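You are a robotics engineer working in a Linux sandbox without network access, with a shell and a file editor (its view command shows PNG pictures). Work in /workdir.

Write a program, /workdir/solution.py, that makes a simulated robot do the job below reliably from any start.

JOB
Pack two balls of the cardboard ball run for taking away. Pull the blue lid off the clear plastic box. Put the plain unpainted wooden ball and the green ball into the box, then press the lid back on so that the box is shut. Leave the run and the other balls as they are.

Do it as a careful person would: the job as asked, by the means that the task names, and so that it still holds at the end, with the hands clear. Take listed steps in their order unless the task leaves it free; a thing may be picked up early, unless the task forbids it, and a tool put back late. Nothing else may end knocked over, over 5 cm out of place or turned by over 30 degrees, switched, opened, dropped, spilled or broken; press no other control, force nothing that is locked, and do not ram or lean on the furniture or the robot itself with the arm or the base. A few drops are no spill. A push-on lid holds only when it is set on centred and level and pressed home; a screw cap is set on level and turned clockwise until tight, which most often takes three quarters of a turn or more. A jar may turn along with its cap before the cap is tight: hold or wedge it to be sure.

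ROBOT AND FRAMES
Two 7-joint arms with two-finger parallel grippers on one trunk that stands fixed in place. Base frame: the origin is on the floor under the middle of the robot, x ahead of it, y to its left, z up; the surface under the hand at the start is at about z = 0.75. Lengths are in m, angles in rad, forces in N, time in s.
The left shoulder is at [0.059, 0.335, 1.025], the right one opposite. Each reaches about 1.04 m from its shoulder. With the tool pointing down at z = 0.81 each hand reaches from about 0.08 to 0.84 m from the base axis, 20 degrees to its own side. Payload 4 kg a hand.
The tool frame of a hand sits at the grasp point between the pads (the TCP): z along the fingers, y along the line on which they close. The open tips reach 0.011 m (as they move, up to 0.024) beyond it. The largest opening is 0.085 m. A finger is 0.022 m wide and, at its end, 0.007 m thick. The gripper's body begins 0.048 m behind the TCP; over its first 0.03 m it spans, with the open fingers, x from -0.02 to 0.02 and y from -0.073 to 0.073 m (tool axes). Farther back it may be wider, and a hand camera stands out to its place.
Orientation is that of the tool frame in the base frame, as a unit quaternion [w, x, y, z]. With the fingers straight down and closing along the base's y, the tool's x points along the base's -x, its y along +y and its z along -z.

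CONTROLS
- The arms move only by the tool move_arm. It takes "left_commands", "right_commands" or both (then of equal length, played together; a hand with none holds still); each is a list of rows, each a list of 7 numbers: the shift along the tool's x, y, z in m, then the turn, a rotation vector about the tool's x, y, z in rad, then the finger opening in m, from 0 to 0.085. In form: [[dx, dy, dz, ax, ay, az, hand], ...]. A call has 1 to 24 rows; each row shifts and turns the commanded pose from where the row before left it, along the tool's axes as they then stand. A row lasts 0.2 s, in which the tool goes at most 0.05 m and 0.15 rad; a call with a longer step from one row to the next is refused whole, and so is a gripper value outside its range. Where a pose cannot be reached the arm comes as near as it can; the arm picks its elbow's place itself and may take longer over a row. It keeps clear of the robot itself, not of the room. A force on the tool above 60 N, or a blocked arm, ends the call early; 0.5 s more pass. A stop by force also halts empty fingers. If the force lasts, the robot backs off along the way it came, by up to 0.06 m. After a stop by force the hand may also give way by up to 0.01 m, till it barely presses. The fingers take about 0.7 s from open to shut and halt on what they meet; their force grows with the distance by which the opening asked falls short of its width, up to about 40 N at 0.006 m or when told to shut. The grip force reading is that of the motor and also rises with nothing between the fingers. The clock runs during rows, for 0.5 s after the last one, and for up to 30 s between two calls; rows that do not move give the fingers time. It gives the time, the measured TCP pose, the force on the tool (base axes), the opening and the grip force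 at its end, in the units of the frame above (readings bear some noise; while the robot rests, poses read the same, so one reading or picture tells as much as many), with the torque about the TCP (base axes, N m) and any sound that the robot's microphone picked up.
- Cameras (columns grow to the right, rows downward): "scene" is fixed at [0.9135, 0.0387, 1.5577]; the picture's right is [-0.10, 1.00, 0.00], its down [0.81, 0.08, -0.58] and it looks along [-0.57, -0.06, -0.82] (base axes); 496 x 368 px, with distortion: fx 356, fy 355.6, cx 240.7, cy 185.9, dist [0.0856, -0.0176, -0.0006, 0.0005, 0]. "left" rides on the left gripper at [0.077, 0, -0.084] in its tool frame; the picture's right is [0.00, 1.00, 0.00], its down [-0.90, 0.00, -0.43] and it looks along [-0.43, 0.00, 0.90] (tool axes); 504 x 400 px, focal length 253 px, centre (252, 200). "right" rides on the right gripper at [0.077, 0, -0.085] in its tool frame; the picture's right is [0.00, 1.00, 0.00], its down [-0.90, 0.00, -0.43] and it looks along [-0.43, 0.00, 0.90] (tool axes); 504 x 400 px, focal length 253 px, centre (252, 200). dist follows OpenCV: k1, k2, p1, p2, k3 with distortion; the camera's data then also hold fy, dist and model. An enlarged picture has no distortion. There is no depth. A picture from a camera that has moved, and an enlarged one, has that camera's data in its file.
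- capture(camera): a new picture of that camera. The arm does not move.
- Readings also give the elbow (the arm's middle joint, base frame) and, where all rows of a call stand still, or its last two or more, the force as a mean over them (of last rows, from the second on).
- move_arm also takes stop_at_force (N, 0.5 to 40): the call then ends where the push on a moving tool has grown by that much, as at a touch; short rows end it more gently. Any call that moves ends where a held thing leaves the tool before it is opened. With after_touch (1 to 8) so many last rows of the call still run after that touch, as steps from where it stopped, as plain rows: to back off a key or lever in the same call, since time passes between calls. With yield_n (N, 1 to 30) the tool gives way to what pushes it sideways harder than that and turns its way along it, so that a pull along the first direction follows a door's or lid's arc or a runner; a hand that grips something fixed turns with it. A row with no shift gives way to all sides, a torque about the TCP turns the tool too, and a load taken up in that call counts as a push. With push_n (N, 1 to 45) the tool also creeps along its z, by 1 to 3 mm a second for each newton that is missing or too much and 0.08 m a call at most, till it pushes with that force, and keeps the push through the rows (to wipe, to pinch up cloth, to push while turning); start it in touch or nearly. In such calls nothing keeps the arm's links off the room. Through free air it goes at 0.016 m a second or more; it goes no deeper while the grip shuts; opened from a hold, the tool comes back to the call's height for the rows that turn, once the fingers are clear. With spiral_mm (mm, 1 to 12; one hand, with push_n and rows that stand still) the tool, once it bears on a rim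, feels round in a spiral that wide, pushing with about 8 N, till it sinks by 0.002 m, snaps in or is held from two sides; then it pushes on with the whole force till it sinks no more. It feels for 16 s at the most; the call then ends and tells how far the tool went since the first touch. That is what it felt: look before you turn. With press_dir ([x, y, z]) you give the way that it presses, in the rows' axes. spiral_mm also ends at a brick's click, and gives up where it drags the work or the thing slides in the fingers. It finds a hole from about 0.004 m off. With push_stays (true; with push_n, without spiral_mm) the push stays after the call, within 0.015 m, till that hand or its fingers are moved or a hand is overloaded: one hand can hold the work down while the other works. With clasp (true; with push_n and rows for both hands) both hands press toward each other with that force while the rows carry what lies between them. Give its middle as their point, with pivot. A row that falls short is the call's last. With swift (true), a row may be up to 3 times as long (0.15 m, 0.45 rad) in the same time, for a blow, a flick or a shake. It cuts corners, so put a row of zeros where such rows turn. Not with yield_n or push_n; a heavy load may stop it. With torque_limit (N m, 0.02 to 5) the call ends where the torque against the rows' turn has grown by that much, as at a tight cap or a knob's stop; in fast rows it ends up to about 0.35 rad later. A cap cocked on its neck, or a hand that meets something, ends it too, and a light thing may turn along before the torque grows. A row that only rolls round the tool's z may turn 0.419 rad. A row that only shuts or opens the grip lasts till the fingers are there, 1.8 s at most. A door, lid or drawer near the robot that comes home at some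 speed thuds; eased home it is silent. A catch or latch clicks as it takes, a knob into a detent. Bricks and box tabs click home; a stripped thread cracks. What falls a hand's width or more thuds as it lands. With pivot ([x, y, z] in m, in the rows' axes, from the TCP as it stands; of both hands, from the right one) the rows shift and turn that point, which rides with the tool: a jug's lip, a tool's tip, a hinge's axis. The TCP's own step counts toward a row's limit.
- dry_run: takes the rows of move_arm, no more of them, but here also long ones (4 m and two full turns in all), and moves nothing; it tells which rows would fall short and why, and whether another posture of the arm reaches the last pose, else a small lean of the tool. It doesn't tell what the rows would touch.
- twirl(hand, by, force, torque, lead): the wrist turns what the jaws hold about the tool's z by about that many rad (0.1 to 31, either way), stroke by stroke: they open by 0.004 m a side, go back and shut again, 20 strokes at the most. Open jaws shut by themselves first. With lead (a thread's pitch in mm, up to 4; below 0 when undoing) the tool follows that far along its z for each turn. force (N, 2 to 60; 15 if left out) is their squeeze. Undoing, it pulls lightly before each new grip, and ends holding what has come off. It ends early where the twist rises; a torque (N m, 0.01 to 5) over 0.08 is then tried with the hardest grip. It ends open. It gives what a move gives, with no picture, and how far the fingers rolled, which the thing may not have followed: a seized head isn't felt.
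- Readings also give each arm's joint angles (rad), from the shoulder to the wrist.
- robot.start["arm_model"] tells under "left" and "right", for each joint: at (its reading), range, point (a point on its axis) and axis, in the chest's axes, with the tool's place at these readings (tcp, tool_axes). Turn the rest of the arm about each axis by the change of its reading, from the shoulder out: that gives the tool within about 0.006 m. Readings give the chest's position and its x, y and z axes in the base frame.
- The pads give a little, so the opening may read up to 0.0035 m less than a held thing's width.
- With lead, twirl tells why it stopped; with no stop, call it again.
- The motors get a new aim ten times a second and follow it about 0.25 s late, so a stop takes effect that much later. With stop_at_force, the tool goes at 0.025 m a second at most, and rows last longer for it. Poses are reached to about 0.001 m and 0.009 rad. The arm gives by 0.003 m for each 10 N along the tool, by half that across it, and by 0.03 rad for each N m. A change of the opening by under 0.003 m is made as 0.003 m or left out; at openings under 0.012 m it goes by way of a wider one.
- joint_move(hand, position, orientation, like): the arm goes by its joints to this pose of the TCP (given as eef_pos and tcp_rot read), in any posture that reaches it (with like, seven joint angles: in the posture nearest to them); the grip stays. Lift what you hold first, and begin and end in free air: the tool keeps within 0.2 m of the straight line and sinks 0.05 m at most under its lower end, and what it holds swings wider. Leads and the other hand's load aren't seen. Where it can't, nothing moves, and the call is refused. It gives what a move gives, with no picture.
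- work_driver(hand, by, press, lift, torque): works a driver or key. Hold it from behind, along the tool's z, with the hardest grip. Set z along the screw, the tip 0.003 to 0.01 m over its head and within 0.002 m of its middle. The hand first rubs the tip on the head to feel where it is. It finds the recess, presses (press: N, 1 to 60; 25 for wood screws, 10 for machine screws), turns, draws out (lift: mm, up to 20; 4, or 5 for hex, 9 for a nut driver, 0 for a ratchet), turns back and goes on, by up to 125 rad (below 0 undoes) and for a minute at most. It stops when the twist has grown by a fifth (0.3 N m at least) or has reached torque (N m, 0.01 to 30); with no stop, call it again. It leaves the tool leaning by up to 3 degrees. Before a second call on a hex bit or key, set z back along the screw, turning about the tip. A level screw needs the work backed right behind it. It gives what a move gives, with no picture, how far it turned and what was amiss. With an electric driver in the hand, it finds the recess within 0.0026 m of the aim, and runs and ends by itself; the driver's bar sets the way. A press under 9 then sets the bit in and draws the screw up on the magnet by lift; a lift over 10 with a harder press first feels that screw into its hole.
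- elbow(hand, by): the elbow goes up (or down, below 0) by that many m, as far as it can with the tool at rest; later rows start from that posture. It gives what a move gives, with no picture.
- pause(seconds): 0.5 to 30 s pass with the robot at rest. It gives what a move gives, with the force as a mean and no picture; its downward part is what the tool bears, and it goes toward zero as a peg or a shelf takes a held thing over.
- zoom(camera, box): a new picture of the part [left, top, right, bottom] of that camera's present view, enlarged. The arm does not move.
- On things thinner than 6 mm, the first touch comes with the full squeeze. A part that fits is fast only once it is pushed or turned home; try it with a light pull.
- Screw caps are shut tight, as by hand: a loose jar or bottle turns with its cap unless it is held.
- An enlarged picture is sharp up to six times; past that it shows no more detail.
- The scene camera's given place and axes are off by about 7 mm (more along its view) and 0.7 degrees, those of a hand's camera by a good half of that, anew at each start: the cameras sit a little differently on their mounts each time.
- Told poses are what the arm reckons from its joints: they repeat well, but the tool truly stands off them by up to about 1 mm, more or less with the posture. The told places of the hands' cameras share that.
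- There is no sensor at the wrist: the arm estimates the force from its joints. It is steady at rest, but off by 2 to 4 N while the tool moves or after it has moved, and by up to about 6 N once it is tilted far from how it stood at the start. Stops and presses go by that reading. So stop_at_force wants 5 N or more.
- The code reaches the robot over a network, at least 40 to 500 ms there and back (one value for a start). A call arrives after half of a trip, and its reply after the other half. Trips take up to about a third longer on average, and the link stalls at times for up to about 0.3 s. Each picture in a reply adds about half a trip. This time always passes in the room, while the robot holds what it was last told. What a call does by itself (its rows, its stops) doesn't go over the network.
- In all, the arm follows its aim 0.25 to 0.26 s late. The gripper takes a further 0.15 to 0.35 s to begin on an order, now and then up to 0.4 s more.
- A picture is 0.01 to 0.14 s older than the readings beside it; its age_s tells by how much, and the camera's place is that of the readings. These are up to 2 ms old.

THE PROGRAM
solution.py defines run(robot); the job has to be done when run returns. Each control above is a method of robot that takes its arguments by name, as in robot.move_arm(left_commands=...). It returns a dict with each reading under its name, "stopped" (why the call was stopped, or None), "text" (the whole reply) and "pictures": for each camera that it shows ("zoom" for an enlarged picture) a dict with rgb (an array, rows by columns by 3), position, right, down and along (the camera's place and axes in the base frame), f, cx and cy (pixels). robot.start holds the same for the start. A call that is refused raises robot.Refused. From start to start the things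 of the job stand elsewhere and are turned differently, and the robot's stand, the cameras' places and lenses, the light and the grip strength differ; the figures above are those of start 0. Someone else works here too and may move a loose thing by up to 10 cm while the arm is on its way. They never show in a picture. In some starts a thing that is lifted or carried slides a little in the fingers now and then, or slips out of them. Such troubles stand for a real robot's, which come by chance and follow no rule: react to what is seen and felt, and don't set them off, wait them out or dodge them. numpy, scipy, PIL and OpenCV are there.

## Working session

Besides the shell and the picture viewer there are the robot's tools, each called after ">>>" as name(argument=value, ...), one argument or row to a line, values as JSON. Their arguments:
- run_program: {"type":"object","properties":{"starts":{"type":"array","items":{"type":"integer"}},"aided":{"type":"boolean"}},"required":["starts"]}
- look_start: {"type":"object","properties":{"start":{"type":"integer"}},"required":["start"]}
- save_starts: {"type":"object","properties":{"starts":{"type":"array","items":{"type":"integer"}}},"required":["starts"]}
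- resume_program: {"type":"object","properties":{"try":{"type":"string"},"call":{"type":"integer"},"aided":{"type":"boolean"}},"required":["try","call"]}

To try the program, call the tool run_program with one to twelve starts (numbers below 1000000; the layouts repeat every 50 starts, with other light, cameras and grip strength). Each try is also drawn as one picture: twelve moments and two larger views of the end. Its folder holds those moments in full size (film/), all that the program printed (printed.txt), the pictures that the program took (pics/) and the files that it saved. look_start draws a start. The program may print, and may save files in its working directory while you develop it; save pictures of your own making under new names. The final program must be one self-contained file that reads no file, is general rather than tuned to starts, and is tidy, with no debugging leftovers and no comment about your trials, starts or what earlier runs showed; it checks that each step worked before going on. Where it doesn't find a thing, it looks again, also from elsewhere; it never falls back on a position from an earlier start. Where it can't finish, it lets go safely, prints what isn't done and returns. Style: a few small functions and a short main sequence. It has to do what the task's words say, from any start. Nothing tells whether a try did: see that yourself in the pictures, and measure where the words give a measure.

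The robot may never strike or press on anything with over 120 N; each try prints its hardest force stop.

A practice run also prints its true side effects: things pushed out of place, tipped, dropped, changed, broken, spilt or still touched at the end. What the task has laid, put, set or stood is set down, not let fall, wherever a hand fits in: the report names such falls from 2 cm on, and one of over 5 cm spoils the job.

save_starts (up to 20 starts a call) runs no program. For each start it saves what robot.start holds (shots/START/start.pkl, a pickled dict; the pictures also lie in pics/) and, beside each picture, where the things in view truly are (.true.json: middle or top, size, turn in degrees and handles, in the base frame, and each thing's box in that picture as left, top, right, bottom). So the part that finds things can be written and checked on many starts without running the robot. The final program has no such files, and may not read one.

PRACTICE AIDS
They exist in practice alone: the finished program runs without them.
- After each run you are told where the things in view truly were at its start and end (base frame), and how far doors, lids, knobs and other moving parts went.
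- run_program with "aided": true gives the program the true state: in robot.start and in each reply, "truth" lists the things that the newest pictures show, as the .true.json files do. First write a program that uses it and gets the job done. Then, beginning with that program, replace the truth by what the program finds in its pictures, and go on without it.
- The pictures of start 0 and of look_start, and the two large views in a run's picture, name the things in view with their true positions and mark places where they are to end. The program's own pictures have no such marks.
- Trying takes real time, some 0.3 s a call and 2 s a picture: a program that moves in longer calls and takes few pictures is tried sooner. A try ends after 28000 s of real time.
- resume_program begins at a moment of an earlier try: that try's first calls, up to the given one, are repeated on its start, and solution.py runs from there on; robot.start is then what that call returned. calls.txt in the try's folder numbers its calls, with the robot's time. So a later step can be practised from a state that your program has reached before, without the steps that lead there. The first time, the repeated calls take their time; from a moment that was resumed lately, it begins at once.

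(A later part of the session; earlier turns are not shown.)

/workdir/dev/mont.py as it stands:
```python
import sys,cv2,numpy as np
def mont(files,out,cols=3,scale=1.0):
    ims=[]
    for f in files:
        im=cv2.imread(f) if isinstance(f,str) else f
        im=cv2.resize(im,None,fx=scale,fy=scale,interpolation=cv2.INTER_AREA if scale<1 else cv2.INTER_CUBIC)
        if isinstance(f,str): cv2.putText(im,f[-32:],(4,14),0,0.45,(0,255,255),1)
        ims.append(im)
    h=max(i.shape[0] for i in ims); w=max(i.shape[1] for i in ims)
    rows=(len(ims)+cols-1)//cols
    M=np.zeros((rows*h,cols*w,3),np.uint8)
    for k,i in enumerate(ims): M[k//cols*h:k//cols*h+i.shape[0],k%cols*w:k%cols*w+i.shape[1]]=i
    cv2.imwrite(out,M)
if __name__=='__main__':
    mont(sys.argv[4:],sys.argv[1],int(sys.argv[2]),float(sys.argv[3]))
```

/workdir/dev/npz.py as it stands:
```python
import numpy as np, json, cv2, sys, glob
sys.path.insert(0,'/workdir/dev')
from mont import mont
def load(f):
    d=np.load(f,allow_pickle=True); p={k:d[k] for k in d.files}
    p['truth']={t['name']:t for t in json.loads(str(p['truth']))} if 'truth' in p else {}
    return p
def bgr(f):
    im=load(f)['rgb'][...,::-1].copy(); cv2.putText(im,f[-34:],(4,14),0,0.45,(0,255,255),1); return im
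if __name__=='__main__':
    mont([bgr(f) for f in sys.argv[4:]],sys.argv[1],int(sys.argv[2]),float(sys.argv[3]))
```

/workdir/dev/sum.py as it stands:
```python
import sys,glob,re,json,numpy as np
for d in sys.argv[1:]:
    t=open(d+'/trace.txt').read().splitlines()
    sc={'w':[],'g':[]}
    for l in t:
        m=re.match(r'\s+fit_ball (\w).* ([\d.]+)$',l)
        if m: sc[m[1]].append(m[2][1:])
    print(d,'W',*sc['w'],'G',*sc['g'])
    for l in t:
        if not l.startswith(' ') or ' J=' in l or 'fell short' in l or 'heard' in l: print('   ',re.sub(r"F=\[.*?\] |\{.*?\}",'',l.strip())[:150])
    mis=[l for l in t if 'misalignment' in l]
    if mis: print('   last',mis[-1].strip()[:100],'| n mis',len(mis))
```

>>> run_program(
  starts=[7,9,10,12,15,16,18,19],
  aided=false,
)

```text
start 7: the program ran to its end; ended at 217 s after 148 calls; force stops 0; side effects: none; picture: runs/026_start7/film.png
truly, at the start (base frame, m): stock box middle [0.45, -0.1, 0.78], turned -90.0 degrees; wooden ball middle [0.724, 0.007, 0.778], turned -90.0 degrees; green ball middle [0.479, 0.054, 0.759], turned -106.0 degrees; lid middle [0.45, -0.1, 0.809], turned -90.0 degrees; left arrow key middle [0.661, 0.253, 0.854], slid to -0.0 (shut 0.0, open 0.002); space key middle [0.625, 0.304, 0.854], slid to -0.0 (shut 0.0, open 0.002); up arrow key middle [0.673, 0.236, 0.854], slid to -0.0 (shut 0.0, open 0.002); down arrow key middle [0.685, 0.219, 0.854], slid to -0.0 (shut 0.0, open 0.002); right arrow key middle [0.696, 0.202, 0.854], slid to -0.0 (shut 0.0, open 0.002); alt key middle [0.589, 0.356, 0.854], slid to -0.0 (shut 0.0, open 0.002); M key middle [0.661, 0.292, 0.854], slid to -0.0 (shut 0.0, open 0.002); comma key middle [0.671, 0.278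, 0.854], slid to -0.0 (shut 0.0, open 0.002); N key middle [0.652, 0.306, 0.854], slid to -0.0 (shut 0.0, open 0.002); full stop key middle [0.68, 0.265, 0.854], slid to -0.0 (shut 0.0, open 0.002); B key middle [0.642, 0.319, 0.854], slid to -0.0 (shut 0.0, open 0.002); fn key middle [0.577, 0.373, 0.854], slid to -0.0 (shut 0.0, open 0.002)
truly, at the end (base frame, m): stock box middle [0.451, -0.099, 0.78], turned -90.0 degrees; wooden ball middle [0.455, -0.072, 0.763], turned -85.0 degrees; green ball middle [0.454, -0.112, 0.763], turned -81.0 degrees; lid middle [0.451, -0.099, 0.809], turned -89.0 degrees; cardboard ball run middle [0.807, -0.22, 0.855], turned -90.0 degrees; right arrow key middle [0.696, 0.202, 0.854], slid to -0.0 (shut 0.0, open 0.002); down arrow key middle [0.685, 0.219, 0.854], slid to -0.0 (shut 0.0, open 0.002); up arrow key middle [0.673, 0.236, 0.854], slid to -0.0 (shut 0.0, open 0.002); left arrow key middle [0.661, 0.253, 0.854], slid to -0.0 (shut 0.0, open 0.002); carrying handle middle [0.627, 0.242, 0.793], turned to 0.0 degrees (shut 0.0, open 90.0); right shift key middle [0.708, 0.225, 0.854], slid to -0.0 (shut 0.0, open 0.002); slash key middle [0.69, 0.251, 0.854], slid to -0.0 (shut 0.0, open 0.002)
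truly, parts that move: left arrow key slides from 0 (shut) to 2 (open) mm: -0 at the start, -0 to -0 on the way, -0 at the end; space key slides from 0 (shut) to 2 (open) mm: -0 at the start, -0 to -0 on the way, -0 at the end; up arrow key slides from 0 (shut) to 2 (open) mm: -0 at the start, -0 to -0 on the way, -0 at the end; down arrow key slides from 0 (shut) to 2 (open) mm: -0 at the start, -0 to -0 on the way, -0 at the end; right arrow key slides from 0 (shut) to 2 (open) mm: -0 at the start, -0 to -0 on the way, -0 at the end; alt key slides from 0 (shut) to 2 (open) mm: -0 at the start, -0 to -0 on the way, -0 at the end; M key slides from 0 (shut) to 2 (open) mm: -0 at the start, -0 to -0 on the way, -0 at the end; comma key slides from 0 (shut) to 2 (open) mm: -0 at the start, -0 to -0 on the way, -0 at the end
take_lid_off: the lid did not come up with the hand
Both balls are in the box and it is shut.

start 9: the program ran to its end; ended at 208 s after 150 calls; force stops 0; side effects: none; picture: runs/026_start9/film.png
truly, at the start (base frame, m): stock box middle [0.45, -0.15, 0.78], turned -90.0 degrees; wooden ball middle [0.724, -0.043, 0.778], turned -90.0 degrees; green ball middle [0.64, -0.049, 0.759], turned 108.0 degrees; lid middle [0.45, -0.15, 0.809], turned -90.0 degrees; space key middle [0.625, 0.254, 0.854], slid to -0.0 (shut 0.0, open 0.002); left arrow key middle [0.661, 0.203, 0.854], slid to -0.0 (shut 0.0, open 0.002); up arrow key middle [0.673, 0.186, 0.854], slid to -0.0 (shut 0.0, open 0.002); down arrow key middle [0.684, 0.169, 0.854], slid to -0.0 (shut 0.0, open 0.002); alt key middle [0.589, 0.306, 0.854], slid to -0.0 (shut 0.0, open 0.002); right arrow key middle [0.696, 0.152, 0.854], slid to -0.0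 (shut 0.0, open 0.002); M key middle [0.661, 0.242, 0.854], slid to -0.0 (shut 0.0, open 0.002); N key middle [0.652, 0.256, 0.854], slid to -0.0 (shut 0.0, open 0.002); comma key middle [0.671, 0.228, 0.854], slid to -0.0 (shut 0.0, open 0.002); B key middle [0.642, 0.269, 0.854], slid to -0.0 (shut 0.0, open 0.002); fn key middle [0.577, 0.323, 0.854], slid to -0.0 (shut 0.0, open 0.002); full stop key middle [0.68, 0.215, 0.854], slid to -0.0 (shut 0.0, open 0.002)
truly, at the end (base frame, m): stock box middle [0.449, -0.149, 0.78], turned -90.0 degrees; wooden ball middle [0.453, -0.122, 0.763], turned -91.0 degrees; green ball middle [0.449, -0.162, 0.763], turned 130.0 degrees; lid middle [0.449, -0.149, 0.809], turned -90.0 degrees; craft stick middle [0.495, -0.55, 0.751], turned -78.0 degrees; cardboard ball run middle [0.808, -0.27, 0.855], turned -90.0 degrees; blue ball middle [0.558, -0.645, 0.769], turned 90.0 degrees; ball dish middle [0.545, -0.65, 0.768], turned -90.0 degrees; yellow ball middle [0.532, -0.656, 0.769], turned -90.0 degrees; right arrow key middle [0.696, 0.152, 0.854], slid to -0.0 (shut 0.0, open 0.002); down arrow key middle [0.684, 0.169, 0.854], slid to -0.0 (shut 0.0, open 0.002); red ball middle [0.55, -0.663, 0.769], turned 90.0 degrees; up arrow key middle [0.673, 0.186, 0.854], slid to -0.0 (shut 0.0, open 0.002); left arrow key middle [0.661, 0.203, 0.854], slid to -0.0 (shut 0.0, open 0.002); carrying handle middle [0.627, 0.192, 0.793], turned to 0.0 degrees (shut 0.0, open 90.0); right shift key middle [0.708, 0.175, 0.854], slid to -0.0 (shut 0.0, open 0.002)
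truly, parts that move: space key slides from 0 (shut) to 2 (open) mm: -0 at the start, -0 to -0 on the way, -0 at the end; left arrow key slides from 0 (shut) to 2 (open) mm: -0 at the start, -0 to -0 on the way, -0 at the end; up arrow key slides from 0 (shut) to 2 (open) mm: -0 at the start, -0 to -0 on the way, -0 at the end; down arrow key slides from 0 (shut) to 2 (open) mm: -0 at the start, -0 to -0 on the way, -0 at the end; alt key slides from 0 (shut) to 2 (open) mm: -0 at the start, -0 to -0 on the way, -0 at the end; right arrow key slides from 0 (shut) to 2 (open) mm: -0 at the start, -0 to -0 on the way, -0 at the end; M key slides from 0 (shut) to 2 (open) mm: -0 at the start, -0 to -0 on the way, -0 at the end; N key slides from 0 (shut) to 2 (open) mm: -0 at the start, -0 to -0 on the way, -0 at the end
Both balls are in the box and it is shut.

start 10: the program ran to its end; ended at 226 s after 147 calls; force stops 0; side effects: none; picture: runs/026_start10/film.png
truly, at the start (base frame, m): stock box middle [0.45, -0.1, 0.78], turned -90.0 degrees; wooden ball middle [0.724, 0.007, 0.778], turned -90.0 degrees; green ball middle [0.551, 0.03, 0.759], turned -149.0 degrees; left arrow key middle [0.661, 0.253, 0.854], slid to -0.0 (shut 0.0, open 0.002); space key middle [0.625, 0.304, 0.854], slid to -0.0 (shut 0.0, open 0.002); up arrow key middle [0.673, 0.236, 0.854], slid to -0.0 (shut 0.0, open 0.002); down arrow key middle [0.685, 0.219, 0.854], slid to -0.0 (shut 0.0, open 0.002); right arrow key middle [0.696, 0.202, 0.854], slid to -0.0 (shut 0.0, open 0.002); lid middle [0.45, -0.1, 0.809], turned -90.0 degrees; alt key middle [0.589, 0.356, 0.854], slid to -0.0 (shut 0.0, open 0.002); M key middle [0.661, 0.292, 0.854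], slid to -0.0 (shut 0.0, open 0.002); comma key middle [0.671, 0.278, 0.854], slid to -0.0 (shut 0.0, open 0.002); N key middle [0.652, 0.306, 0.854], slid to -0.0 (shut 0.0, open 0.002); full stop key middle [0.68, 0.265, 0.854], slid to -0.0 (shut 0.0, open 0.002); carrying handle middle [0.627, 0.242, 0.793], turned to 0.0 degrees (shut 0.0, open 90.0); B key middle [0.642, 0.319, 0.854], slid to -0.0 (shut 0.0, open 0.002)
truly, at the end (base frame, m): stock box middle [0.45, -0.1, 0.78], turned -90.0 degrees; wooden ball middle [0.452, -0.073, 0.763], turned -85.0 degrees; green ball middle [0.452, -0.112, 0.763], turned -127.0 degrees; lid middle [0.45, -0.1, 0.809], turned -90.0 degrees; craft stick middle [0.495, -0.5, 0.751], turned -78.0 degrees; cardboard ball run middle [0.807, -0.22, 0.855], turned -90.0 degrees; blue ball middle [0.558, -0.595, 0.769], turned 90.0 degrees; ball dish middle [0.545, -0.6, 0.768], turned -90.0 degrees; yellow ball middle [0.532, -0.606, 0.769], turned -90.0 degrees; right arrow key middle [0.696, 0.202, 0.854], slid to -0.0 (shut 0.0, open 0.002); down arrow key middle [0.685, 0.219, 0.854], slid to -0.0 (shut 0.0, open 0.002); red ball middle [0.55, -0.613, 0.769], turned 90.0 degrees; up arrow key middle [0.673, 0.236, 0.854], slid to -0.0 (shut 0.0, open 0.002); left arrow key middle [0.661, 0.253, 0.854], slid to -0.0 (shut 0.0, open 0.002); carrying handle middle [0.627, 0.242, 0.793], turned to 0.0 degrees (shut 0.0, open 90.0); right shift key middle [0.708, 0.225, 0.854], slid to -0.0 (shut 0.0, open 0.002)
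truly, parts that move: left arrow key slides from 0 (shut) to 2 (open) mm: -0 at the start, -0 to -0 on the way, -0 at the end; space key slides from 0 (shut) to 2 (open) mm: -0 at the start, -0 to -0 on the way, -0 at the end; up arrow key slides from 0 (shut) to 2 (open) mm: -0 at the start, -0 to -0 on the way, -0 at the end; down arrow key slides from 0 (shut) to 2 (open) mm: -0 at the start, -0 to -0 on the way, -0 at the end; right arrow key slides from 0 (shut) to 2 (open) mm: -0 at the start, -0 to -0 on the way, -0 at the end; alt key slides from 0 (shut) to 2 (open) mm: -0 at the start, -0 to -0 on the way, -0 at the end; M key slides from 0 (shut) to 2 (open) mm: -0 at the start, -0 to -0 on the way, -0 at the end; comma key slides from 0 (shut) to 2 (open) mm: -0 at the start, -0 to -0 on the way, -0 at the end
Both balls are in the box and it is shut.

start 12: the program ran to its end; ended at 232 s after 151 calls; force stops 0; side effects: none; picture: runs/026_start12/film.png
truly, at the start (base frame, m): stock box middle [0.45, -0.1, 0.78], turned -90.0 degrees; wooden ball middle [0.724, 0.007, 0.778], turned -90.0 degrees; green ball middle [0.532, -0.034, 0.759], turned -113.0 degrees; left arrow key middle [0.661, 0.253, 0.854], slid to -0.0 (shut 0.0, open 0.002); up arrow key middle [0.673, 0.236, 0.854], slid to -0.0 (shut 0.0, open 0.002); down arrow key middle [0.685, 0.219, 0.854], slid to -0.0 (shut 0.0, open 0.002); right arrow key middle [0.696, 0.202, 0.854], slid to -0.0 (shut 0.0, open 0.002); space key middle [0.625, 0.304, 0.854], slid to -0.0 (shut 0.0, open 0.002); full stop key middle [0.68, 0.265, 0.854], slid to -0.0 (shut 0.0, open 0.002); slash key middle [0.69, 0.251, 0.854], slid to -0.0 (shut 0.0, open 0.002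); comma key middle [0.671, 0.278, 0.854], slid to -0.0 (shut 0.0, open 0.002); right shift key middle [0.708, 0.225, 0.854], slid to -0.0 (shut 0.0, open 0.002); M key middle [0.661, 0.292, 0.854], slid to -0.0 (shut 0.0, open 0.002); N key middle [0.652, 0.306, 0.854], slid to -0.0 (shut 0.0, open 0.002); B key middle [0.642, 0.319, 0.854], slid to -0.0 (shut 0.0, open 0.002); carrying handle middle [0.627, 0.242, 0.793], turned to 0.0 degrees (shut 0.0, open 90.0)
truly, at the end (base frame, m): stock box middle [0.451, -0.099, 0.78], turned -90.0 degrees; wooden ball middle [0.453, -0.07, 0.763], turned -88.0 degrees; green ball middle [0.452, -0.109, 0.763], turned -99.0 degrees; lid middle [0.451, -0.099, 0.809], turned -89.0 degrees; craft stick middle [0.495, -0.5, 0.751], turned -78.0 degrees; cardboard ball run middle [0.808, -0.22, 0.855], turned -90.0 degrees; blue ball middle [0.558, -0.595, 0.769], turned 90.0 degrees; right arrow key middle [0.696, 0.202, 0.854], slid to -0.0 (shut 0.0, open 0.002); ball dish middle [0.545, -0.6, 0.768], turned -90.0 degrees; yellow ball middle [0.532, -0.606, 0.769], turned -90.0 degrees; down arrow key middle [0.685, 0.219, 0.854], slid to -0.0 (shut 0.0, open 0.002); up arrow key middle [0.673, 0.236, 0.854], slid to -0.0 (shut 0.0, open 0.002); red ball middle [0.55, -0.613, 0.769], turned 90.0 degrees; left arrow key middle [0.661, 0.253, 0.854], slid to -0.0 (shut 0.0, open 0.002); carrying handle middle [0.627, 0.242, 0.793], turned to 0.0 degrees (shut 0.0, open 90.0); right shift key middle [0.708, 0.225, 0.854], slid to -0.0 (shut 0.0, open 0.002)
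truly, parts that move: left arrow key slides from 0 (shut) to 2 (open) mm: -0 at the start, -0 to -0 on the way, -0 at the end; up arrow key slides from 0 (shut) to 2 (open) mm: -0 at the start, -0 to -0 on the way, -0 at the end; down arrow key slides from 0 (shut) to 2 (open) mm: -0 at the start, -0 to -0 on the way, -0 at the end; right arrow key slides from 0 (shut) to 2 (open) mm: -0 at the start, -0 to -0 on the way, -0 at the end; space key slides from 0 (shut) to 2 (open) mm: -0 at the start, -0 to -0 on the way, -0 at the end; full stop key slides from 0 (shut) to 2 (open) mm: -0 at the start, -0 to -0 on the way, -0 at the end; slash key slides from 0 (shut) to 2 (open) mm: -0 at the start, -0 to -0 on the way, -0 at the end; comma key slides from 0 (shut) to 2 (open) mm: -0 at the start, -0 to -0 on the way, -0 at the end
hold_box: something is in the right hand's way
Both balls are in the box and it is shut.

start 15: the program ran to its end; ended at 277 s after 163 calls; force stops 0; side effects: none; picture: runs/026_start15/film.png
truly, at the start (base frame, m): stock box middle [0.5, -0.1, 0.78], turned -90.0 degrees; wooden ball middle [0.774, 0.008, 0.778], turned -90.0 degrees; green ball middle [0.582, -0.061, 0.759], turned 86.0 degrees; lid middle [0.5, -0.1, 0.809], turned -90.0 degrees; craft stick middle [0.545, -0.5, 0.751], turned -78.0 degrees; left arrow key middle [0.711, 0.253, 0.854], slid to -0.0 (shut 0.0, open 0.002); space key middle [0.675, 0.305, 0.854], slid to -0.0 (shut 0.0, open 0.002); up arrow key middle [0.723, 0.236, 0.854], slid to -0.0 (shut 0.0, open 0.002); down arrow key middle [0.734, 0.219, 0.854], slid to -0.0 (shut 0.0, open 0.002); right arrow key middle [0.746, 0.202, 0.854], slid to -0.0 (shut 0.0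, open 0.002); alt key middle [0.639, 0.356, 0.854], slid to -0.0 (shut 0.0, open 0.002); carrying handle middle [0.677, 0.242, 0.793], turned to 0.0 degrees (shut 0.0, open 90.0); comma key middle [0.721, 0.278, 0.854], slid to -0.0 (shut 0.0, open 0.002); M key middle [0.711, 0.292, 0.854], slid to -0.0 (shut 0.0, open 0.002); full stop key middle [0.73, 0.265, 0.854], slid to -0.0 (shut 0.0, open 0.002); N key middle [0.702, 0.306, 0.854], slid to -0.0 (shut 0.0, open 0.002)
truly, at the end (base frame, m): stock box middle [0.501, -0.1, 0.78], turned -90.0 degrees; wooden ball middle [0.774, 0.008, 0.778], turned -90.0 degrees; green ball middle [0.582, -0.061, 0.759], turned 86.0 degrees; lid middle [0.508, -0.1, 0.816], turned -90.0 degrees; craft stick middle [0.545, -0.5, 0.751], turned -78.0 degrees; right arrow key middle [0.746, 0.202, 0.854], slid to -0.0 (shut 0.0, open 0.002); down arrow key middle [0.734, 0.219, 0.854], slid to -0.0 (shut 0.0, open 0.002); up arrow key middle [0.723, 0.236, 0.854], slid to -0.0 (shut 0.0, open 0.002); cardboard ball run middle [0.857, -0.219, 0.855], turned -90.0 degrees; left arrow key middle [0.711, 0.253, 0.854], slid to -0.0 (shut 0.0, open 0.002); carrying handle middle [0.677, 0.242, 0.793], turned to 0.0 degrees (shut 0.0, open 90.0); right shift key middle [0.758, 0.225, 0.854], slid to -0.0 (shut 0.0, open 0.002); slash key middle [0.74, 0.251, 0.854], slid to -0.0 (shut 0.0, open 0.002); full stop key middle [0.73, 0.265, 0.854], slid to -0.0 (shut 0.0, open 0.002); comma key middle [0.721, 0.278, 0.854], slid to -0.0 (shut 0.0, open 0.002); space key middle [0.675, 0.305, 0.854], slid to -0.0 (shut 0.0, open 0.002)
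truly, parts that move: left arrow key slides from 0 (shut) to 2 (open) mm: -0 at the start, -0 to -0 on the way, -0 at the end; space key slides from 0 (shut) to 2 (open) mm: -0 at the start, -0 to -0 on the way, -0 at the end; up arrow key slides from 0 (shut) to 2 (open) mm: -0 at the start, -0 to -0 on the way, -0 at the end; down arrow key slides from 0 (shut) to 2 (open) mm: -0 at the start, -0 to -0 on the way, -0 at the end; right arrow key slides from 0 (shut) to 2 (open) mm: -0 at the start, -0 to -0 on the way, -0 at the end; alt key slides from 0 (shut) to 2 (open) mm: -0 at the start, -0 to -0 on the way, -0 at the end; carrying handle turns from 0 (shut) to 90 (open) degrees: 0 at the start, 0 to 0 on the way, 0 at the end; comma key slides from 0 (shut) to 2 (open) mm: -0 at the start, -0 to -0 on the way, -0 at the end
hold_box: something is in the right hand's way
take_lid_off: the lid did not come up with the hand
take_lid_off: the lid did not come up with the hand
take_lid_off: the lid did not come up with the hand
take_lid_off: the lid did not come up with the hand
take_lid_off: the lid did not come up with the hand
take_lid_off: the lid did not come up with the hand
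take_lid_off: the lid did not come up with the hand
take_lid_off: the lid did not come up with the hand
Stopped: take_lid_off failed 8 times. Not done: pull the lid off, put the wooden ball in, put the green ball in, press the lid on.

start 16: the program ran to its end; ended at 196 s after 135 calls; force stops 0; side effects: none; picture: runs/026_start16/film.png
truly, at the start (base frame, m): stock box middle [0.45, -0.1, 0.78], turned -90.0 degrees; wooden ball middle [0.724, 0.007, 0.778], turned -90.0 degrees; green ball middle [0.576, -0.085, 0.759], turned 130.0 degrees; lid middle [0.45, -0.1, 0.809], turned -90.0 degrees; left arrow key middle [0.661, 0.253, 0.854], slid to -0.0 (shut 0.0, open 0.002); space key middle [0.625, 0.304, 0.854], slid to -0.0 (shut 0.0, open 0.002); up arrow key middle [0.673, 0.236, 0.854], slid to -0.0 (shut 0.0, open 0.002); down arrow key middle [0.685, 0.219, 0.854], slid to -0.0 (shut 0.0, open 0.002); right arrow key middle [0.696, 0.202, 0.854], slid to -0.0 (shut 0.0, open 0.002); alt key middle [0.589, 0.356, 0.854], slid to -0.0 (shut 0.0, open 0.002); M key middle [0.661, 0.292, 0.854], slid to -0.0 (shut 0.0, open 0.002); comma key middle [0.671, 0.278, 0.854], slid to -0.0 (shut 0.0, open 0.002); N key middle [0.652, 0.306, 0.854], slid to -0.0 (shut 0.0, open 0.002); carrying handle middle [0.627, 0.242, 0.793], turned to 0.0 degrees (shut 0.0, open 90.0); full stop key middle [0.68, 0.265, 0.854], slid to -0.0 (shut 0.0, open 0.002); B key middle [0.642, 0.319, 0.854], slid to -0.0 (shut 0.0, open 0.002)
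truly, at the end (base frame, m): stock box middle [0.449, -0.099, 0.78], turned -90.0 degrees; wooden ball middle [0.449, -0.072, 0.763], turned -88.0 degrees; green ball middle [0.448, -0.111, 0.763], turned 159.0 degrees; lid middle [0.449, -0.099, 0.809], turned -90.0 degrees; craft stick middle [0.495, -0.5, 0.751], turned -78.0 degrees; cardboard ball run middle [0.807, -0.22, 0.855], turned -90.0 degrees; blue ball middle [0.558, -0.595, 0.769], turned 90.0 degrees; ball dish middle [0.545, -0.6, 0.768], turned -90.0 degrees; yellow ball middle [0.532, -0.606, 0.769], turned -90.0 degrees; right arrow key middle [0.696, 0.202, 0.854], slid to -0.0 (shut 0.0, open 0.002); down arrow key middle [0.685, 0.219, 0.854], slid to -0.0 (shut 0.0, open 0.002); red ball middle [0.55, -0.613, 0.769], turned 90.0 degrees; up arrow key middle [0.673, 0.236, 0.854], slid to -0.0 (shut 0.0, open 0.002); left arrow key middle [0.661, 0.253, 0.854], slid to -0.0 (shut 0.0, open 0.002); carrying handle middle [0.627, 0.242, 0.793], turned to 0.0 degrees (shut 0.0, open 90.0); right shift key middle [0.708, 0.225, 0.854], slid to -0.0 (shut 0.0, open 0.002)
truly, parts that move: left arrow key slides from 0 (shut) to 2 (open) mm: -0 at the start, -0 to -0 on the way, -0 at the end; space key slides from 0 (shut) to 2 (open) mm: -0 at the start, -0 to -0 on the way, -0 at the end; up arrow key slides from 0 (shut) to 2 (open) mm: -0 at the start, -0 to -0 on the way, -0 at the end; down arrow key slides from 0 (shut) to 2 (open) mm: -0 at the start, -0 to -0 on the way, -0 at the end; right arrow key slides from 0 (shut) to 2 (open) mm: -0 at the start, -0 to -0 on the way, -0 at the end; alt key slides from 0 (shut) to 2 (open) mm: -0 at the start, -0 to -0 on the way, -0 at the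 end; M key slides from 0 (shut) to 2 (open) mm: -0 at the start, -0 to -0 on the way, -0 at the end; comma key slides from 0 (shut) to 2 (open) mm: -0 at the start, -0 to -0 on the way, -0 at the end
Both balls are in the box and it is shut.

start 18: the program ran to its end; ended at 231 s after 158 calls; force stops 0; side effects: none; picture: runs/026_start18/film.png
truly, at the start (base frame, m): stock box middle [0.45, -0.1, 0.78], turned -90.0 degrees; wooden ball middle [0.724, 0.007, 0.778], turned -90.0 degrees; green ball middle [0.618, -0.079, 0.759], turned -115.0 degrees; lid middle [0.45, -0.1, 0.809], turned -90.0 degrees; left arrow key middle [0.661, 0.253, 0.854], slid to -0.0 (shut 0.0, open 0.002); space key middle [0.625, 0.304, 0.854], slid to -0.0 (shut 0.0, open 0.002); up arrow key middle [0.673, 0.236, 0.854], slid to -0.0 (shut 0.0, open 0.002); down arrow key middle [0.685, 0.219, 0.854], slid to -0.0 (shut 0.0, open 0.002); right arrow key middle [0.696, 0.202, 0.854], slid to -0.0 (shut 0.0, open 0.002); alt key middle [0.589, 0.356, 0.854], slid to -0.0 (shut 0.0, open 0.002); M key middle [0.661, 0.292, 0.854], slid to -0.0 (shut 0.0, open 0.002); comma key middle [0.671, 0.278, 0.854], slid to -0.0 (shut 0.0, open 0.002); N key middle [0.652, 0.306, 0.854], slid to -0.0 (shut 0.0, open 0.002); full stop key middle [0.68, 0.265, 0.854], slid to -0.0 (shut 0.0, open 0.002); B key middle [0.642, 0.319, 0.854], slid to -0.0 (shut 0.0, open 0.002); fn key middle [0.577, 0.373, 0.854], slid to -0.0 (shut 0.0, open 0.002)
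truly, at the end (base frame, m): stock box middle [0.45, -0.1, 0.78], turned -90.0 degrees; wooden ball middle [0.451, -0.073, 0.763], turned -86.0 degrees; green ball middle [0.45, -0.113, 0.763], turned -89.0 degrees; lid middle [0.45, -0.1, 0.809], turned -90.0 degrees; craft stick middle [0.495, -0.5, 0.751], turned -78.0 degrees; cardboard ball run middle [0.807, -0.22, 0.855], turned -90.0 degrees; blue ball middle [0.558, -0.595, 0.769], turned 90.0 degrees; ball dish middle [0.545, -0.6, 0.768], turned -90.0 degrees; yellow ball middle [0.532, -0.606, 0.769], turned -90.0 degrees; right arrow key middle [0.696, 0.202, 0.854], slid to -0.0 (shut 0.0, open 0.002); down arrow key middle [0.685, 0.219, 0.854], slid to -0.0 (shut 0.0, open 0.002); red ball middle [0.55, -0.613, 0.769], turned 90.0 degrees; up arrow key middle [0.673, 0.236, 0.854], slid to -0.0 (shut 0.0, open 0.002); left arrow key middle [0.661, 0.253, 0.854], slid to -0.0 (shut 0.0, open 0.002); carrying handle middle [0.627, 0.242, 0.793], turned to 0.0 degrees (shut 0.0, open 90.0); right shift key middle [0.708, 0.225, 0.854], slid to -0.0 (shut 0.0, open 0.002)
truly, parts that move: left arrow key slides from 0 (shut) to 2 (open) mm: -0 at the start, -0 to -0 on the way, -0 at the end; space key slides from 0 (shut) to 2 (open) mm: -0 at the start, -0 to -0 on the way, -0 at the end; up arrow key slides from 0 (shut) to 2 (open) mm: -0 at the start, -0 to -0 on the way, -0 at the end; down arrow key slides from 0 (shut) to 2 (open) mm: -0 at the start, -0 to -0 on the way, -0 at the end; right arrow key slides from 0 (shut) to 2 (open) mm: -0 at the start, -0 to -0 on the way, -0 at the end; alt key slides from 0 (shut) to 2 (open) mm: -0 at the start, -0 to -0 on the way, -0 at the end; M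 key slides from 0 (shut) to 2 (open) mm: -0 at the start, -0 to -0 on the way, -0 at the end; comma key slides from 0 (shut) to 2 (open) mm: -0 at the start, -0 to -0 on the way, -0 at the end
take_lid_off: the left hand lost what it held
shut_box: the left hand lost what it held
Both balls are in the box and it is shut.

start 19: the program ran to its end; ended at 206 s after 141 calls; force stops 0; side effects: none; picture: runs/026_start19/film.png
truly, at the start (base frame, m): stock box middle [0.5, -0.05, 0.78], turned -90.0 degrees; wooden ball middle [0.774, 0.057, 0.778], turned -90.0 degrees; green ball middle [0.625, -0.001, 0.759], turned -110.0 degrees; lid middle [0.5, -0.05, 0.809], turned -90.0 degrees; craft stick middle [0.545, -0.45, 0.751], turned -78.0 degrees; yellow ball middle [0.582, -0.556, 0.769], turned -90.0 degrees; left arrow key middle [0.711, 0.303, 0.854], slid to -0.0 (shut 0.0, open 0.002); blue ball middle [0.608, -0.545, 0.769], turned 90.0 degrees; space key middle [0.675, 0.354, 0.854], slid to -0.0 (shut 0.0, open 0.002); up arrow key middle [0.723, 0.286, 0.854], slid to -0.0 (shut 0.0, open 0.002); ball dish middle [0.595, -0.55, 0.768], turned -90.0 degrees; down arrow key middle [0.735, 0.269, 0.854], slid to -0.0 (shut 0.0, open 0.002); right arrow key middle [0.746, 0.252, 0.854], slid to -0.0 (shut 0.0, open 0.002); red ball middle [0.6, -0.563, 0.769], turned 90.0 degrees; alt key middle [0.639, 0.406, 0.854], slid to -0.0 (shut 0.0, open 0.002); carrying handle middle [0.677, 0.292, 0.793], turned to 0.0 degrees (shut 0.0, open 90.0)
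truly, at the end (base frame, m): stock box middle [0.5, -0.049, 0.78], turned -90.0 degrees; wooden ball middle [0.504, -0.021, 0.763], turned -100.0 degrees; green ball middle [0.503, -0.061, 0.763], turned -89.0 degrees; lid middle [0.5, -0.049, 0.809], turned -90.0 degrees; craft stick middle [0.545, -0.45, 0.751], turned -78.0 degrees; cardboard ball run middle [0.858, -0.17, 0.855], turned -90.0 degrees; blue ball middle [0.608, -0.545, 0.769], turned 90.0 degrees; right arrow key middle [0.746, 0.252, 0.854], slid to -0.0 (shut 0.0, open 0.002); ball dish middle [0.595, -0.55, 0.768], turned -90.0 degrees; yellow ball middle [0.582, -0.556, 0.769], turned -90.0 degrees; down arrow key middle [0.735, 0.269, 0.854], slid to -0.0 (shut 0.0, open 0.002); up arrow key middle [0.723, 0.286, 0.854], slid to -0.0 (shut 0.0, open 0.002); red ball middle [0.6, -0.563, 0.769], turned 90.0 degrees; left arrow key middle [0.711, 0.303, 0.854], slid to -0.0 (shut 0.0, open 0.002); carrying handle middle [0.677, 0.292, 0.793], turned to 0.0 degrees (shut 0.0, open 90.0); right shift key middle [0.758, 0.275, 0.854], slid to -0.0 (shut 0.0, open 0.002)
truly, parts that move: left arrow key slides from 0 (shut) to 2 (open) mm: -0 at the start, -0 to -0 on the way, -0 at the end; space key slides from 0 (shut) to 2 (open) mm: -0 at the start, -0 to -0 on the way, -0 at the end; up arrow key slides from 0 (shut) to 2 (open) mm: -0 at the start, -0 to -0 on the way, -0 at the end; down arrow key slides from 0 (shut) to 2 (open) mm: -0 at the start, -0 to -0 on the way, -0 at the end; right arrow key slides from 0 (shut) to 2 (open) mm: -0 at the start, -0 to -0 on the way, -0 at the end; alt key slides from 0 (shut) to 2 (open) mm: -0 at the start, -0 to -0 on the way, -0 at the end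; carrying handle turns from 0 (shut) to 90 (open) degrees: 0 at the start, 0 to 0 on the way, 0 at the end; fn key slides from 0 (shut) to 2 (open) mm: -0 at the start, -0 to -0 on the way, -0 at the end
Both balls are in the box and it is shut.
```

```bash
cd /workdir; python3 dev/sum.py runs/026_* | grep -v "#[12] t="; sed -n 1,110p runs/026_start15/trace.txt | cut -c1-190
```

```text
runs/026_start10 W .83 .87 .87 G .97 .97 .96
    #33 t=58.0 l [0.4067, -0.0967, 0.8625] w=0.0120   ['heard: pop']
    #139 t=215.4 l [0.451, -0.0981, 0.8373] w=0.0000   ['heard: snap']
    Both balls are in the box and it is shut.
   last misalignment 0.0001 [ 0.0111  0.1224 -0.0007 -0.2324  0.3865  0.3856] | n mis 14
runs/026_start12 W .86 .90 .89 G .97 .97 .96
    hold_box: something is in the right hand's way
    #50 t=81.7 l [0.4081, -0.0993, 0.8631] w=0.0120   ['heard: pop']
    #143 t=221.8 l [0.4533, -0.0962, 0.8374] w=0.0000   ['heard: snap']
    Both balls are in the box and it is shut.
   last misalignment 0.0001 [ 0.1482  0.1182 -0.0686  0.4996 -0.0435  0.6135] | n mis 10
runs/026_start15 W G
    hold_box: something is in the right hand's way
    #51 t=91.7 l [0.4576, -0.0966, 0.8659] w=0.0122   ['heard: pop']
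    take_lid_off: the lid did not come up with the hand
    #55 t=97.8 l [0.4581, -0.0966, 0.8398] w=0.0277   ['heard: snap']
    #64 t=117.4 l [0.4586, -0.0962, 0.8663] w=0.0122   ['heard: pop']
    take_lid_off: the lid did not come up with the hand
    #68 t=123.4 l [0.4584, -0.0962, 0.84] w=0.0277   ['heard: snap']
    #77 t=142.4 l [0.4589, -0.0967, 0.8634] w=0.0122   ['heard: pop']
    take_lid_off: the lid did not come up with the hand
    #82 t=149.5 l [0.4587, -0.0974, 0.8399] w=0.0277   ['heard: snap']
    #94 t=172.0 l [0.459, -0.0976, 0.866] w=0.0122   ['heard: pop']
    take_lid_off: the lid did not come up with the hand
    take_lid_off: the lid did not come up with the hand
    take_lid_off: the lid did not come up with the hand
    take_lid_off: the lid did not come up with the hand
    take_lid_off: the lid did not come up with the hand
    Stopped: take_lid_off failed 8 times. Not done: pull the lid off, put the wooden ball in, put the green ball in, press the lid on.
   last misalignment 0.0158 [ 11.3143  -1.4987   6.0922 185.8591   3.366   13.9364] | n mis 11
runs/026_start16 W .57 .49 .46 .87 .89 .87 G .97 .97 .96
    #33 t=53.7 l [0.4075, -0.0968, 0.8634] w=0.0120   ['heard: pop']
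    #127 t=186.0 l [0.4492, -0.0971, 0.8372] w=0.0000   ['heard: snap']
    Both balls are in the box and it is shut.
   last misalignment 0.0001 [-0.0421  0.1344  0.0162  0.509  -0.079   0.8945] | n mis 10
runs/026_start18 W .84 .89 .87 G .97 .97 .96
    #37 t=55.9 l [0.4061, -0.0961, 0.8623] w=0.0119   ['heard: pop']
    take_lid_off: the left hand lost what it held
    shut_box: the left hand lost what it held
    #150 t=220.7 l [0.4507, -0.0979, 0.8365] w=0.0000   ['heard: snap']
    Both balls are in the box and it is shut.
   last misalignment 0.0002 [ 0.033   0.202   0.0001 -0.1234 -0.0073 -1.4832] | n mis 11
runs/026_start19 W .85 .87 .87 G .97 .97 .96
    #34 t=55.8 l [0.4569, -0.0479, 0.8624] w=0.0120   ['heard: pop']
    #133 t=195.4 l [0.5024, -0.0457, 0.8372] w=0.0000   ['heard: snap']
    Both balls are in the box and it is shut.
   last misalignment 0.0002 [ 0.0013  0.1873 -0.0222  0.3155 -0.4425  1.3981] | n mis 12
runs/026_start7 W .84 .87 .89 G .97 .97 .97
    #33 t=54.0 l [0.4065, -0.096, 0.8655] w=0.0119   ['heard: pop']
    take_lid_off: the lid did not come up with the hand
    #140 t=207.1 l [0.4525, -0.0962, 0.8372] w=0.0000   ['heard: snap']
    Both balls are in the box and it is shut.
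   last misalignment 0.0003 [ 0.0523  0.1316  0.0296  0.2979 -0.0117  3.5494] | n mis 11
runs/026_start9 W .87 .61 .64 .88 .91 .88 G .97 .97 .96
    #34 t=54.1 l [0.4055, -0.1455, 0.866] w=0.0121   ['heard: pop']
    #142 t=198.5 l [0.4503, -0.1477, 0.8375] w=0.0000   ['heard: snap']
    Both balls are in the box and it is shut.
   last misalignment 0.0003 [-0.0532  0.3131  0.0867 -0.0216  0.1486  1.2541] | n mis 11
  #1 t=2.7 l [0.4292, 0.2503, 1.1005] F=[1, 0, 1] w=0.0851 {'hand': 'left', 'position': [0.43, 0.25, 1.1], 'orientation': [0, 0, 1, 0], 'like': [-0.2, 0.35, -0.8, 1.4, 0.25, 1.5, 2.5]}   J=[
  #2 t=4.9 r [0.4303, -0.2199, 1.1001] F=[-1, -2, 0] w=0.0851 {'hand': 'right', 'position': [0.43, -0.22, 1.1], 'orientation': [0, 0, 1, 0], 'like': [-0.2, 0.35, -0.8, 1.4, 0.25, 1.5, 2.5]} 
  #4 PIC right right
    fit_lid [ 0.4923 -0.1003  0.8259  0.0094 -0.0114  1.572 ] 0.86
    fit_lid [ 0.4923 -0.1002  0.8258  0.0089 -0.0116  1.5721] 0.86
    fit_lid [ 0.4921 -0.0999  0.826   0.     -0.      1.5676] 0.86
  #5 t=9.8 r [0.5177, -0.0808, 0.9476] F=[-2, 0, -1] w=0.0851   
  #7 PIC right right
  #8 t=16.2 r [0.4913, -0.2409, 0.9] F=[0, -1, 0] w=0.0851   
  #9 t=19.4 r [0.4915, -0.2416, 0.8417] F=[-3, -3, 2] w=0.0851 {'stop_at_force': 10}  
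  #11 PIC right right
    fit_lid [ 0.5    -0.0987  0.8177  0.     -0.      1.569 ] 0.70 mount [ 0.0007  0.0025  0.0121 -0.0002 -0.0005 -0.    ]
  #12 t=24.9 r [0.4989, -0.2163, 0.7766] F=[0, -2, 2] w=0.0851 {'stop_at_force': 10}  
  #14 PIC right right
    fit_lid [ 0.5002 -0.0999  0.8177  0.      0.      1.5736] 0.67
    misalignment 0.0012 [ 0.2703 -1.2032 -0.      0.      0.      4.5445]
  #15 t=27.6 r [0.5007, -0.2066, 0.7722] F=[-1, -3, 3] w=0.0851   
  #16 t=28.6 r [0.5008, -0.2079, 0.7717] F=[0, -1, 2] w=0.0851   
  #17 t=29.6 r [0.4998, -0.2066, 0.7719] F=[0, -1, 1] w=0.0851   
  #18 t=31.1 r [0.5002, -0.1978, 0.7723] F=[-1, -1, 1] w=0.0851 {'stop_at_force': 10} row 4 (right hand): the force on the tool changed by as much as was asked; the  
hold_box: something is in the right hand's way
  #19 t=32.8 r [0.5003, -0.2647, 0.7959] F=[-2, -1, 0] w=0.0851   
  #20 t=34.8 r [0.5006, -0.2644, 0.8992] F=[-1, -1, -1] w=0.0851   
  #22 PIC right right
    fit_lid [ 0.4999 -0.099   0.8183  0.0048  0.0046  1.5708] 0.78
    fit_lid [ 0.4999 -0.099   0.8181  0.      0.      1.5713] 0.78
  #23 t=40.5 r [0.5256, -0.079, 0.9484] F=[-2, -2, 2] w=0.0851   
  #25 PIC right right
  #26 t=46.1 r [0.5008, -0.2415, 0.9004] F=[-1, -2, -2] w=0.0851   
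  #27 t=49.3 r [0.4997, -0.2412, 0.8421] F=[-1, -1, 3] w=0.0851 {'stop_at_force': 10}  
  #29 PIC right right
    fit_lid [ 0.5002 -0.0983  0.8177  0.     -0.      1.5678] 0.71 mount [ 0.0008  0.0024  0.0124 -0.0002 -0.     -0.0001]
  #30 t=54.8 r [0.4987, -0.2154, 0.7772] F=[-1, -1, 2] w=0.0851 {'stop_at_force': 10}  
  #32 PIC right right
    fit_lid [ 0.5004 -0.0995  0.8177  0.      0.      1.5727] 0.67
    misalignment 0.0011 [ 0.2375 -1.1133 -0.      0.      0.      4.8232]
  #33 t=57.5 r [0.5007, -0.206, 0.7719] F=[0, -3, 2] w=0.0851   
  #34 t=60.5 r [0.5008, -0.1505, 0.7714] F=[-1, -4, 2] w=0.0851 {'stop_at_force': 10}  
  #35 t=62.0 r [0.5011, -0.1511, 0.7715] F=[-1, -3, 2] w=0.0771   
  #37 PIC right right
    fit_lid [ 0.5006 -0.0985  0.8173  0.0016 -0.0029  1.5725] 0.67
    misalignment 0.0010 [ 0.2261  0.9952 -0.3708  1.5505 -2.9145 -0.1939]
    hold_box DONE [ 0.5006 -0.0985  0.8173  0.0016 -0.0029  1.5725]
  #38 t=67.1 l [0.526, -0.0789, 0.9469] F=[0, 1, 0] w=0.0851   
  #40 PIC left left
  #41 t=72.3 l [0.4575, -0.069, 0.9473] F=[1, 1, 0] w=0.0851   
  #43 PIC left left
    fit_lid [ 0.5009 -0.099   0.8177 -0.      0.      1.573 ] 0.71 mount [ 0.0027 -0.0037 -0.0029 -0.0007  0.0014  0.0001]
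    clutter 0.0
    clutter 0.05125
    clutter 0.0
    clutter 0.0675
    choose_lid_place DONE [ 0.3756 -0.0587  0.7765  0.      0.      1.5725]
  #44 t=77.6 l [0.5249, -0.0781, 0.9474] F=[0, 0, 0] w=0.0851   
  #46 PIC left left
    fit_lid [ 0.5    -0.0981  0.8167 -0.0449  0.0374  1.5569] 0.71
    fit_lid [ 0.5    -0.0981  0.8167 -0.0453  0.0374  1.557 ] 0.71
    fit_lid [ 0.5008 -0.0994  0.8175 -0.      0.      1.5695] 0.71
    misalignment 0.0009 [ 0.1294 -0.9053  0.1814 -1.5505  2.9145 -2.9452]
  #47 t=83.0 l [0.4579, -0.0958, 0.8998] F=[2, 0, 2] w=0.0285   
  #48 t=85.9 l [0.458, -0.0958, 0.8488] F=[2, 0, 0] w=0.0285 {'stop_at_force': 10}  
  #49 t=88.0 l [0.4586, -0.0964, 0.8378] F=[0, 1, 1] w=0.0285 {'stop_at_force': 6} row 5 (left hand): the force on the tool changed by as much as was asked; the c 
  #50 t=89.4 l [0.4581, -0.0967, 0.8388] F=[1, 1, 2] w=0.0122   
  #51 t=91.7 l [0.4576, -0.0966, 0.8659] F=[1, 1, -1] w=0.0122   ['heard: pop']
  #53 PIC right right
    fit_lid [ 0.5001 -0.0985  0.8452 -0.0127 -0.0219  1.562 ] 0.07
take_lid_off: the lid did not come up with the hand
  #54 t=96.5 l [0.4582, -0.0966, 0.8399] F=[0, 1, 3] w=0.0122 {'stop_at_force': 6} row 11 (left hand): the force on the tool changed by as much as was asked; the  
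  #55 t=97.8 l [0.4581, -0.0966, 0.8398] F=[0, 1, 2] w=0.0277   ['heard: snap']
  #56 t=99.6 l [0.4579, -0.0965, 0.9105] F=[1, 1, -1] w=0.0277   
  #57 t=103.1 l [0.5251, -0.0783, 0.9464] F=[0, 0, -1] w=0.0277   
  #59 PIC left left
    fit_lid [ 0.5008 -0.0978  0.8178 -0.0436  0.0393  1.5561] 0.70
    fit_lid [ 0.5008 -0.0978  0.8178 -0.0444  0.0394  1.5561] 0.70
    fit_lid [ 0.5016 -0.0992  0.8187 -0.      0.      1.5695] 0.71
    misalignment 0.0010 [ 0.9527 -0.7129  1.3266 -1.5505  2.9145 -2.9228]
  #60 t=108.5 l [0.4587, -0.096, 0.9] F=[1, 1, 2] w=0.0277   
  #61 t=111.2 l [0.4587, -0.0959, 0.8511] F=[0, 1, 1] w=0.0277 {'stop_at_force': 10}  
  #62 t=113.7 l [0.4593, -0.0965, 0.8392] F=[0, 0, 2] w=0.0277 {'stop_at_force': 6} row 6 (left hand): the force on the tool changed by as much as was asked; the c 
  #63 t=115.3 l [0.4587, -0.0961, 0.8398] F=[0, 2, 4] w=0.0122   
  #64 t=117.4 l [0.4586, -0.0962, 0.8663] F=[2, 1, -1] w=0.0122   ['heard: pop']
  #66 PIC right right
    fit_lid [ 0.5004 -0.0984  0.8444 -0.0014 -0.0034  1.5895] 0.06
take_lid_off: the lid did not come up with the hand
  #67 t=122.0 l [0.4584, -0.0963, 0.8401] F=[0, 1, 1] w=0.0122 {'stop_at_force': 6} row 11 (left hand): the force on the tool changed by as much as was asked; the  
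  #68 t=123.4 l [0.4584, -0.0962, 0.84] F=[0, 1, 1] w=0.0277   ['heard: snap']
  #69 t=125.2 l [0.4591, -0.0961, 0.91] F=[0, 1, 0] w=0.0277   
  #70 t=128.7 l [0.5254, -0.0787, 0.9479] F=[-2, 1, -1] w=0.0277   
  #72 PIC left left
    fit_lid [ 0.501  -0.098   0.8179 -0.0447  0.0379  1.5588] 0.70
    fit_lid [ 0.501  -0.098   0.8178 -0.0474  0.0376  1.5592] 0.71
    fit_lid [ 0.5018 -0.0993  0.8187 -0.      0.      1.5725] 0.70
    misalignment 0.0012 [ 1.1575 -0.875   1.413  -1.5505  2.9145  0.0719]
  #73 t=134.1 l [0.459, -0.0968, 0.9001] F=[1, 1, 0] w=0.0277   
  #74 t=136.8 l [0.4591, -0.096, 0.8506] F=[0, 1, 2] w=0.0277 {'stop_at_force': 10}  
  #75 t=138.7 l [0.4598, -0.097, 0.839] F=[0, 1, 6] w=0.0281 {'stop_at_force': 6}  
  #76 t=140.2 l [0.4587, -0.097, 0.8398] F=[0, 0, 5] w=0.0122   
  #77 t=142.4 l [0.4589, -0.0967, 0.8634] F=[1, 0, -1] w=0.0122   ['heard: pop']
  #78 t=143.4 l [0.4589, -0.0967, 0.8662] F=[1, 2, -1] w=0.0122   
  #80 PIC right right
    fit_lid [ 0.5011 -0.0979  0.8442  0.0126 -0.0098  1.5884] 0.06
take_lid_off: the lid did not come up with the hand
  #81 t=148.1 l [0.4587, -0.0973, 0.8399] F=[0, 2, 3] w=0.0122 {'stop_at_force': 6} row 11 (left hand): the force on the tool changed by as much as was asked; the  
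  #82 t=149.5 l [0.4587, -0.0974, 0.8399] F=[0, 1, 3] w=0.0277   ['heard: snap']
  #83 t=151.2 l [0.4587, -0.0974, 0.9095] F=[0, 0, -2] w=0.0277   
  #84 t=154.8 l [0.5264, -0.0786, 0.9472] F=[1, 0, 0] w=0.0277   
  #86 PIC left left
    fit_lid [ 0.5014 -0.0981  0.8181 -0.0428  0.039   1.5593] 0.71
    fit_lid [ 0.5014 -0.0981  0.818  -0.0435  0.039   1.5594] 0.71
    fit_lid [ 0.5021 -0.0995  0.8189  0.      0.      1.5725] 0.71
```

```bash
cd /workdir; ls runs/026_start15/data | head -20; ls runs/026_start7/data | head -12; python3 dev/npz.py view/a.png 3 1 runs/026_start15/data/037_right_right.npz runs/026_start15/data/053_right_right.npz runs/026_start15/data/046_left_left.npz runs/026_start7/data/035_right_right.npz runs/026_start16/data/035_right_right.npz runs/026_start15/data/014_right_right.npz
```

```text
004_right_right.npz
007_right_right.npz
011_right_right.npz
014_right_right.npz
022_right_right.npz
025_right_right.npz
029_right_right.npz
032_right_right.npz
037_right_right.npz
040_left_left.npz
043_left_left.npz
046_left_left.npz
053_right_right.npz
059_left_left.npz
066_right_right.npz
072_left_left.npz
080_right_right.npz
086_left_left.npz
096_right_right.npz
102_left_left.npz
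004_right_right.npz
007_right_right.npz
011_right_right.npz
014_right_right.npz
019_right_right.npz
022_left_left.npz
025_left_left.npz
028_left_left.npz
035_right_right.npz
041_left_left.npz
048_right_right.npz
058_left_left.npz
```

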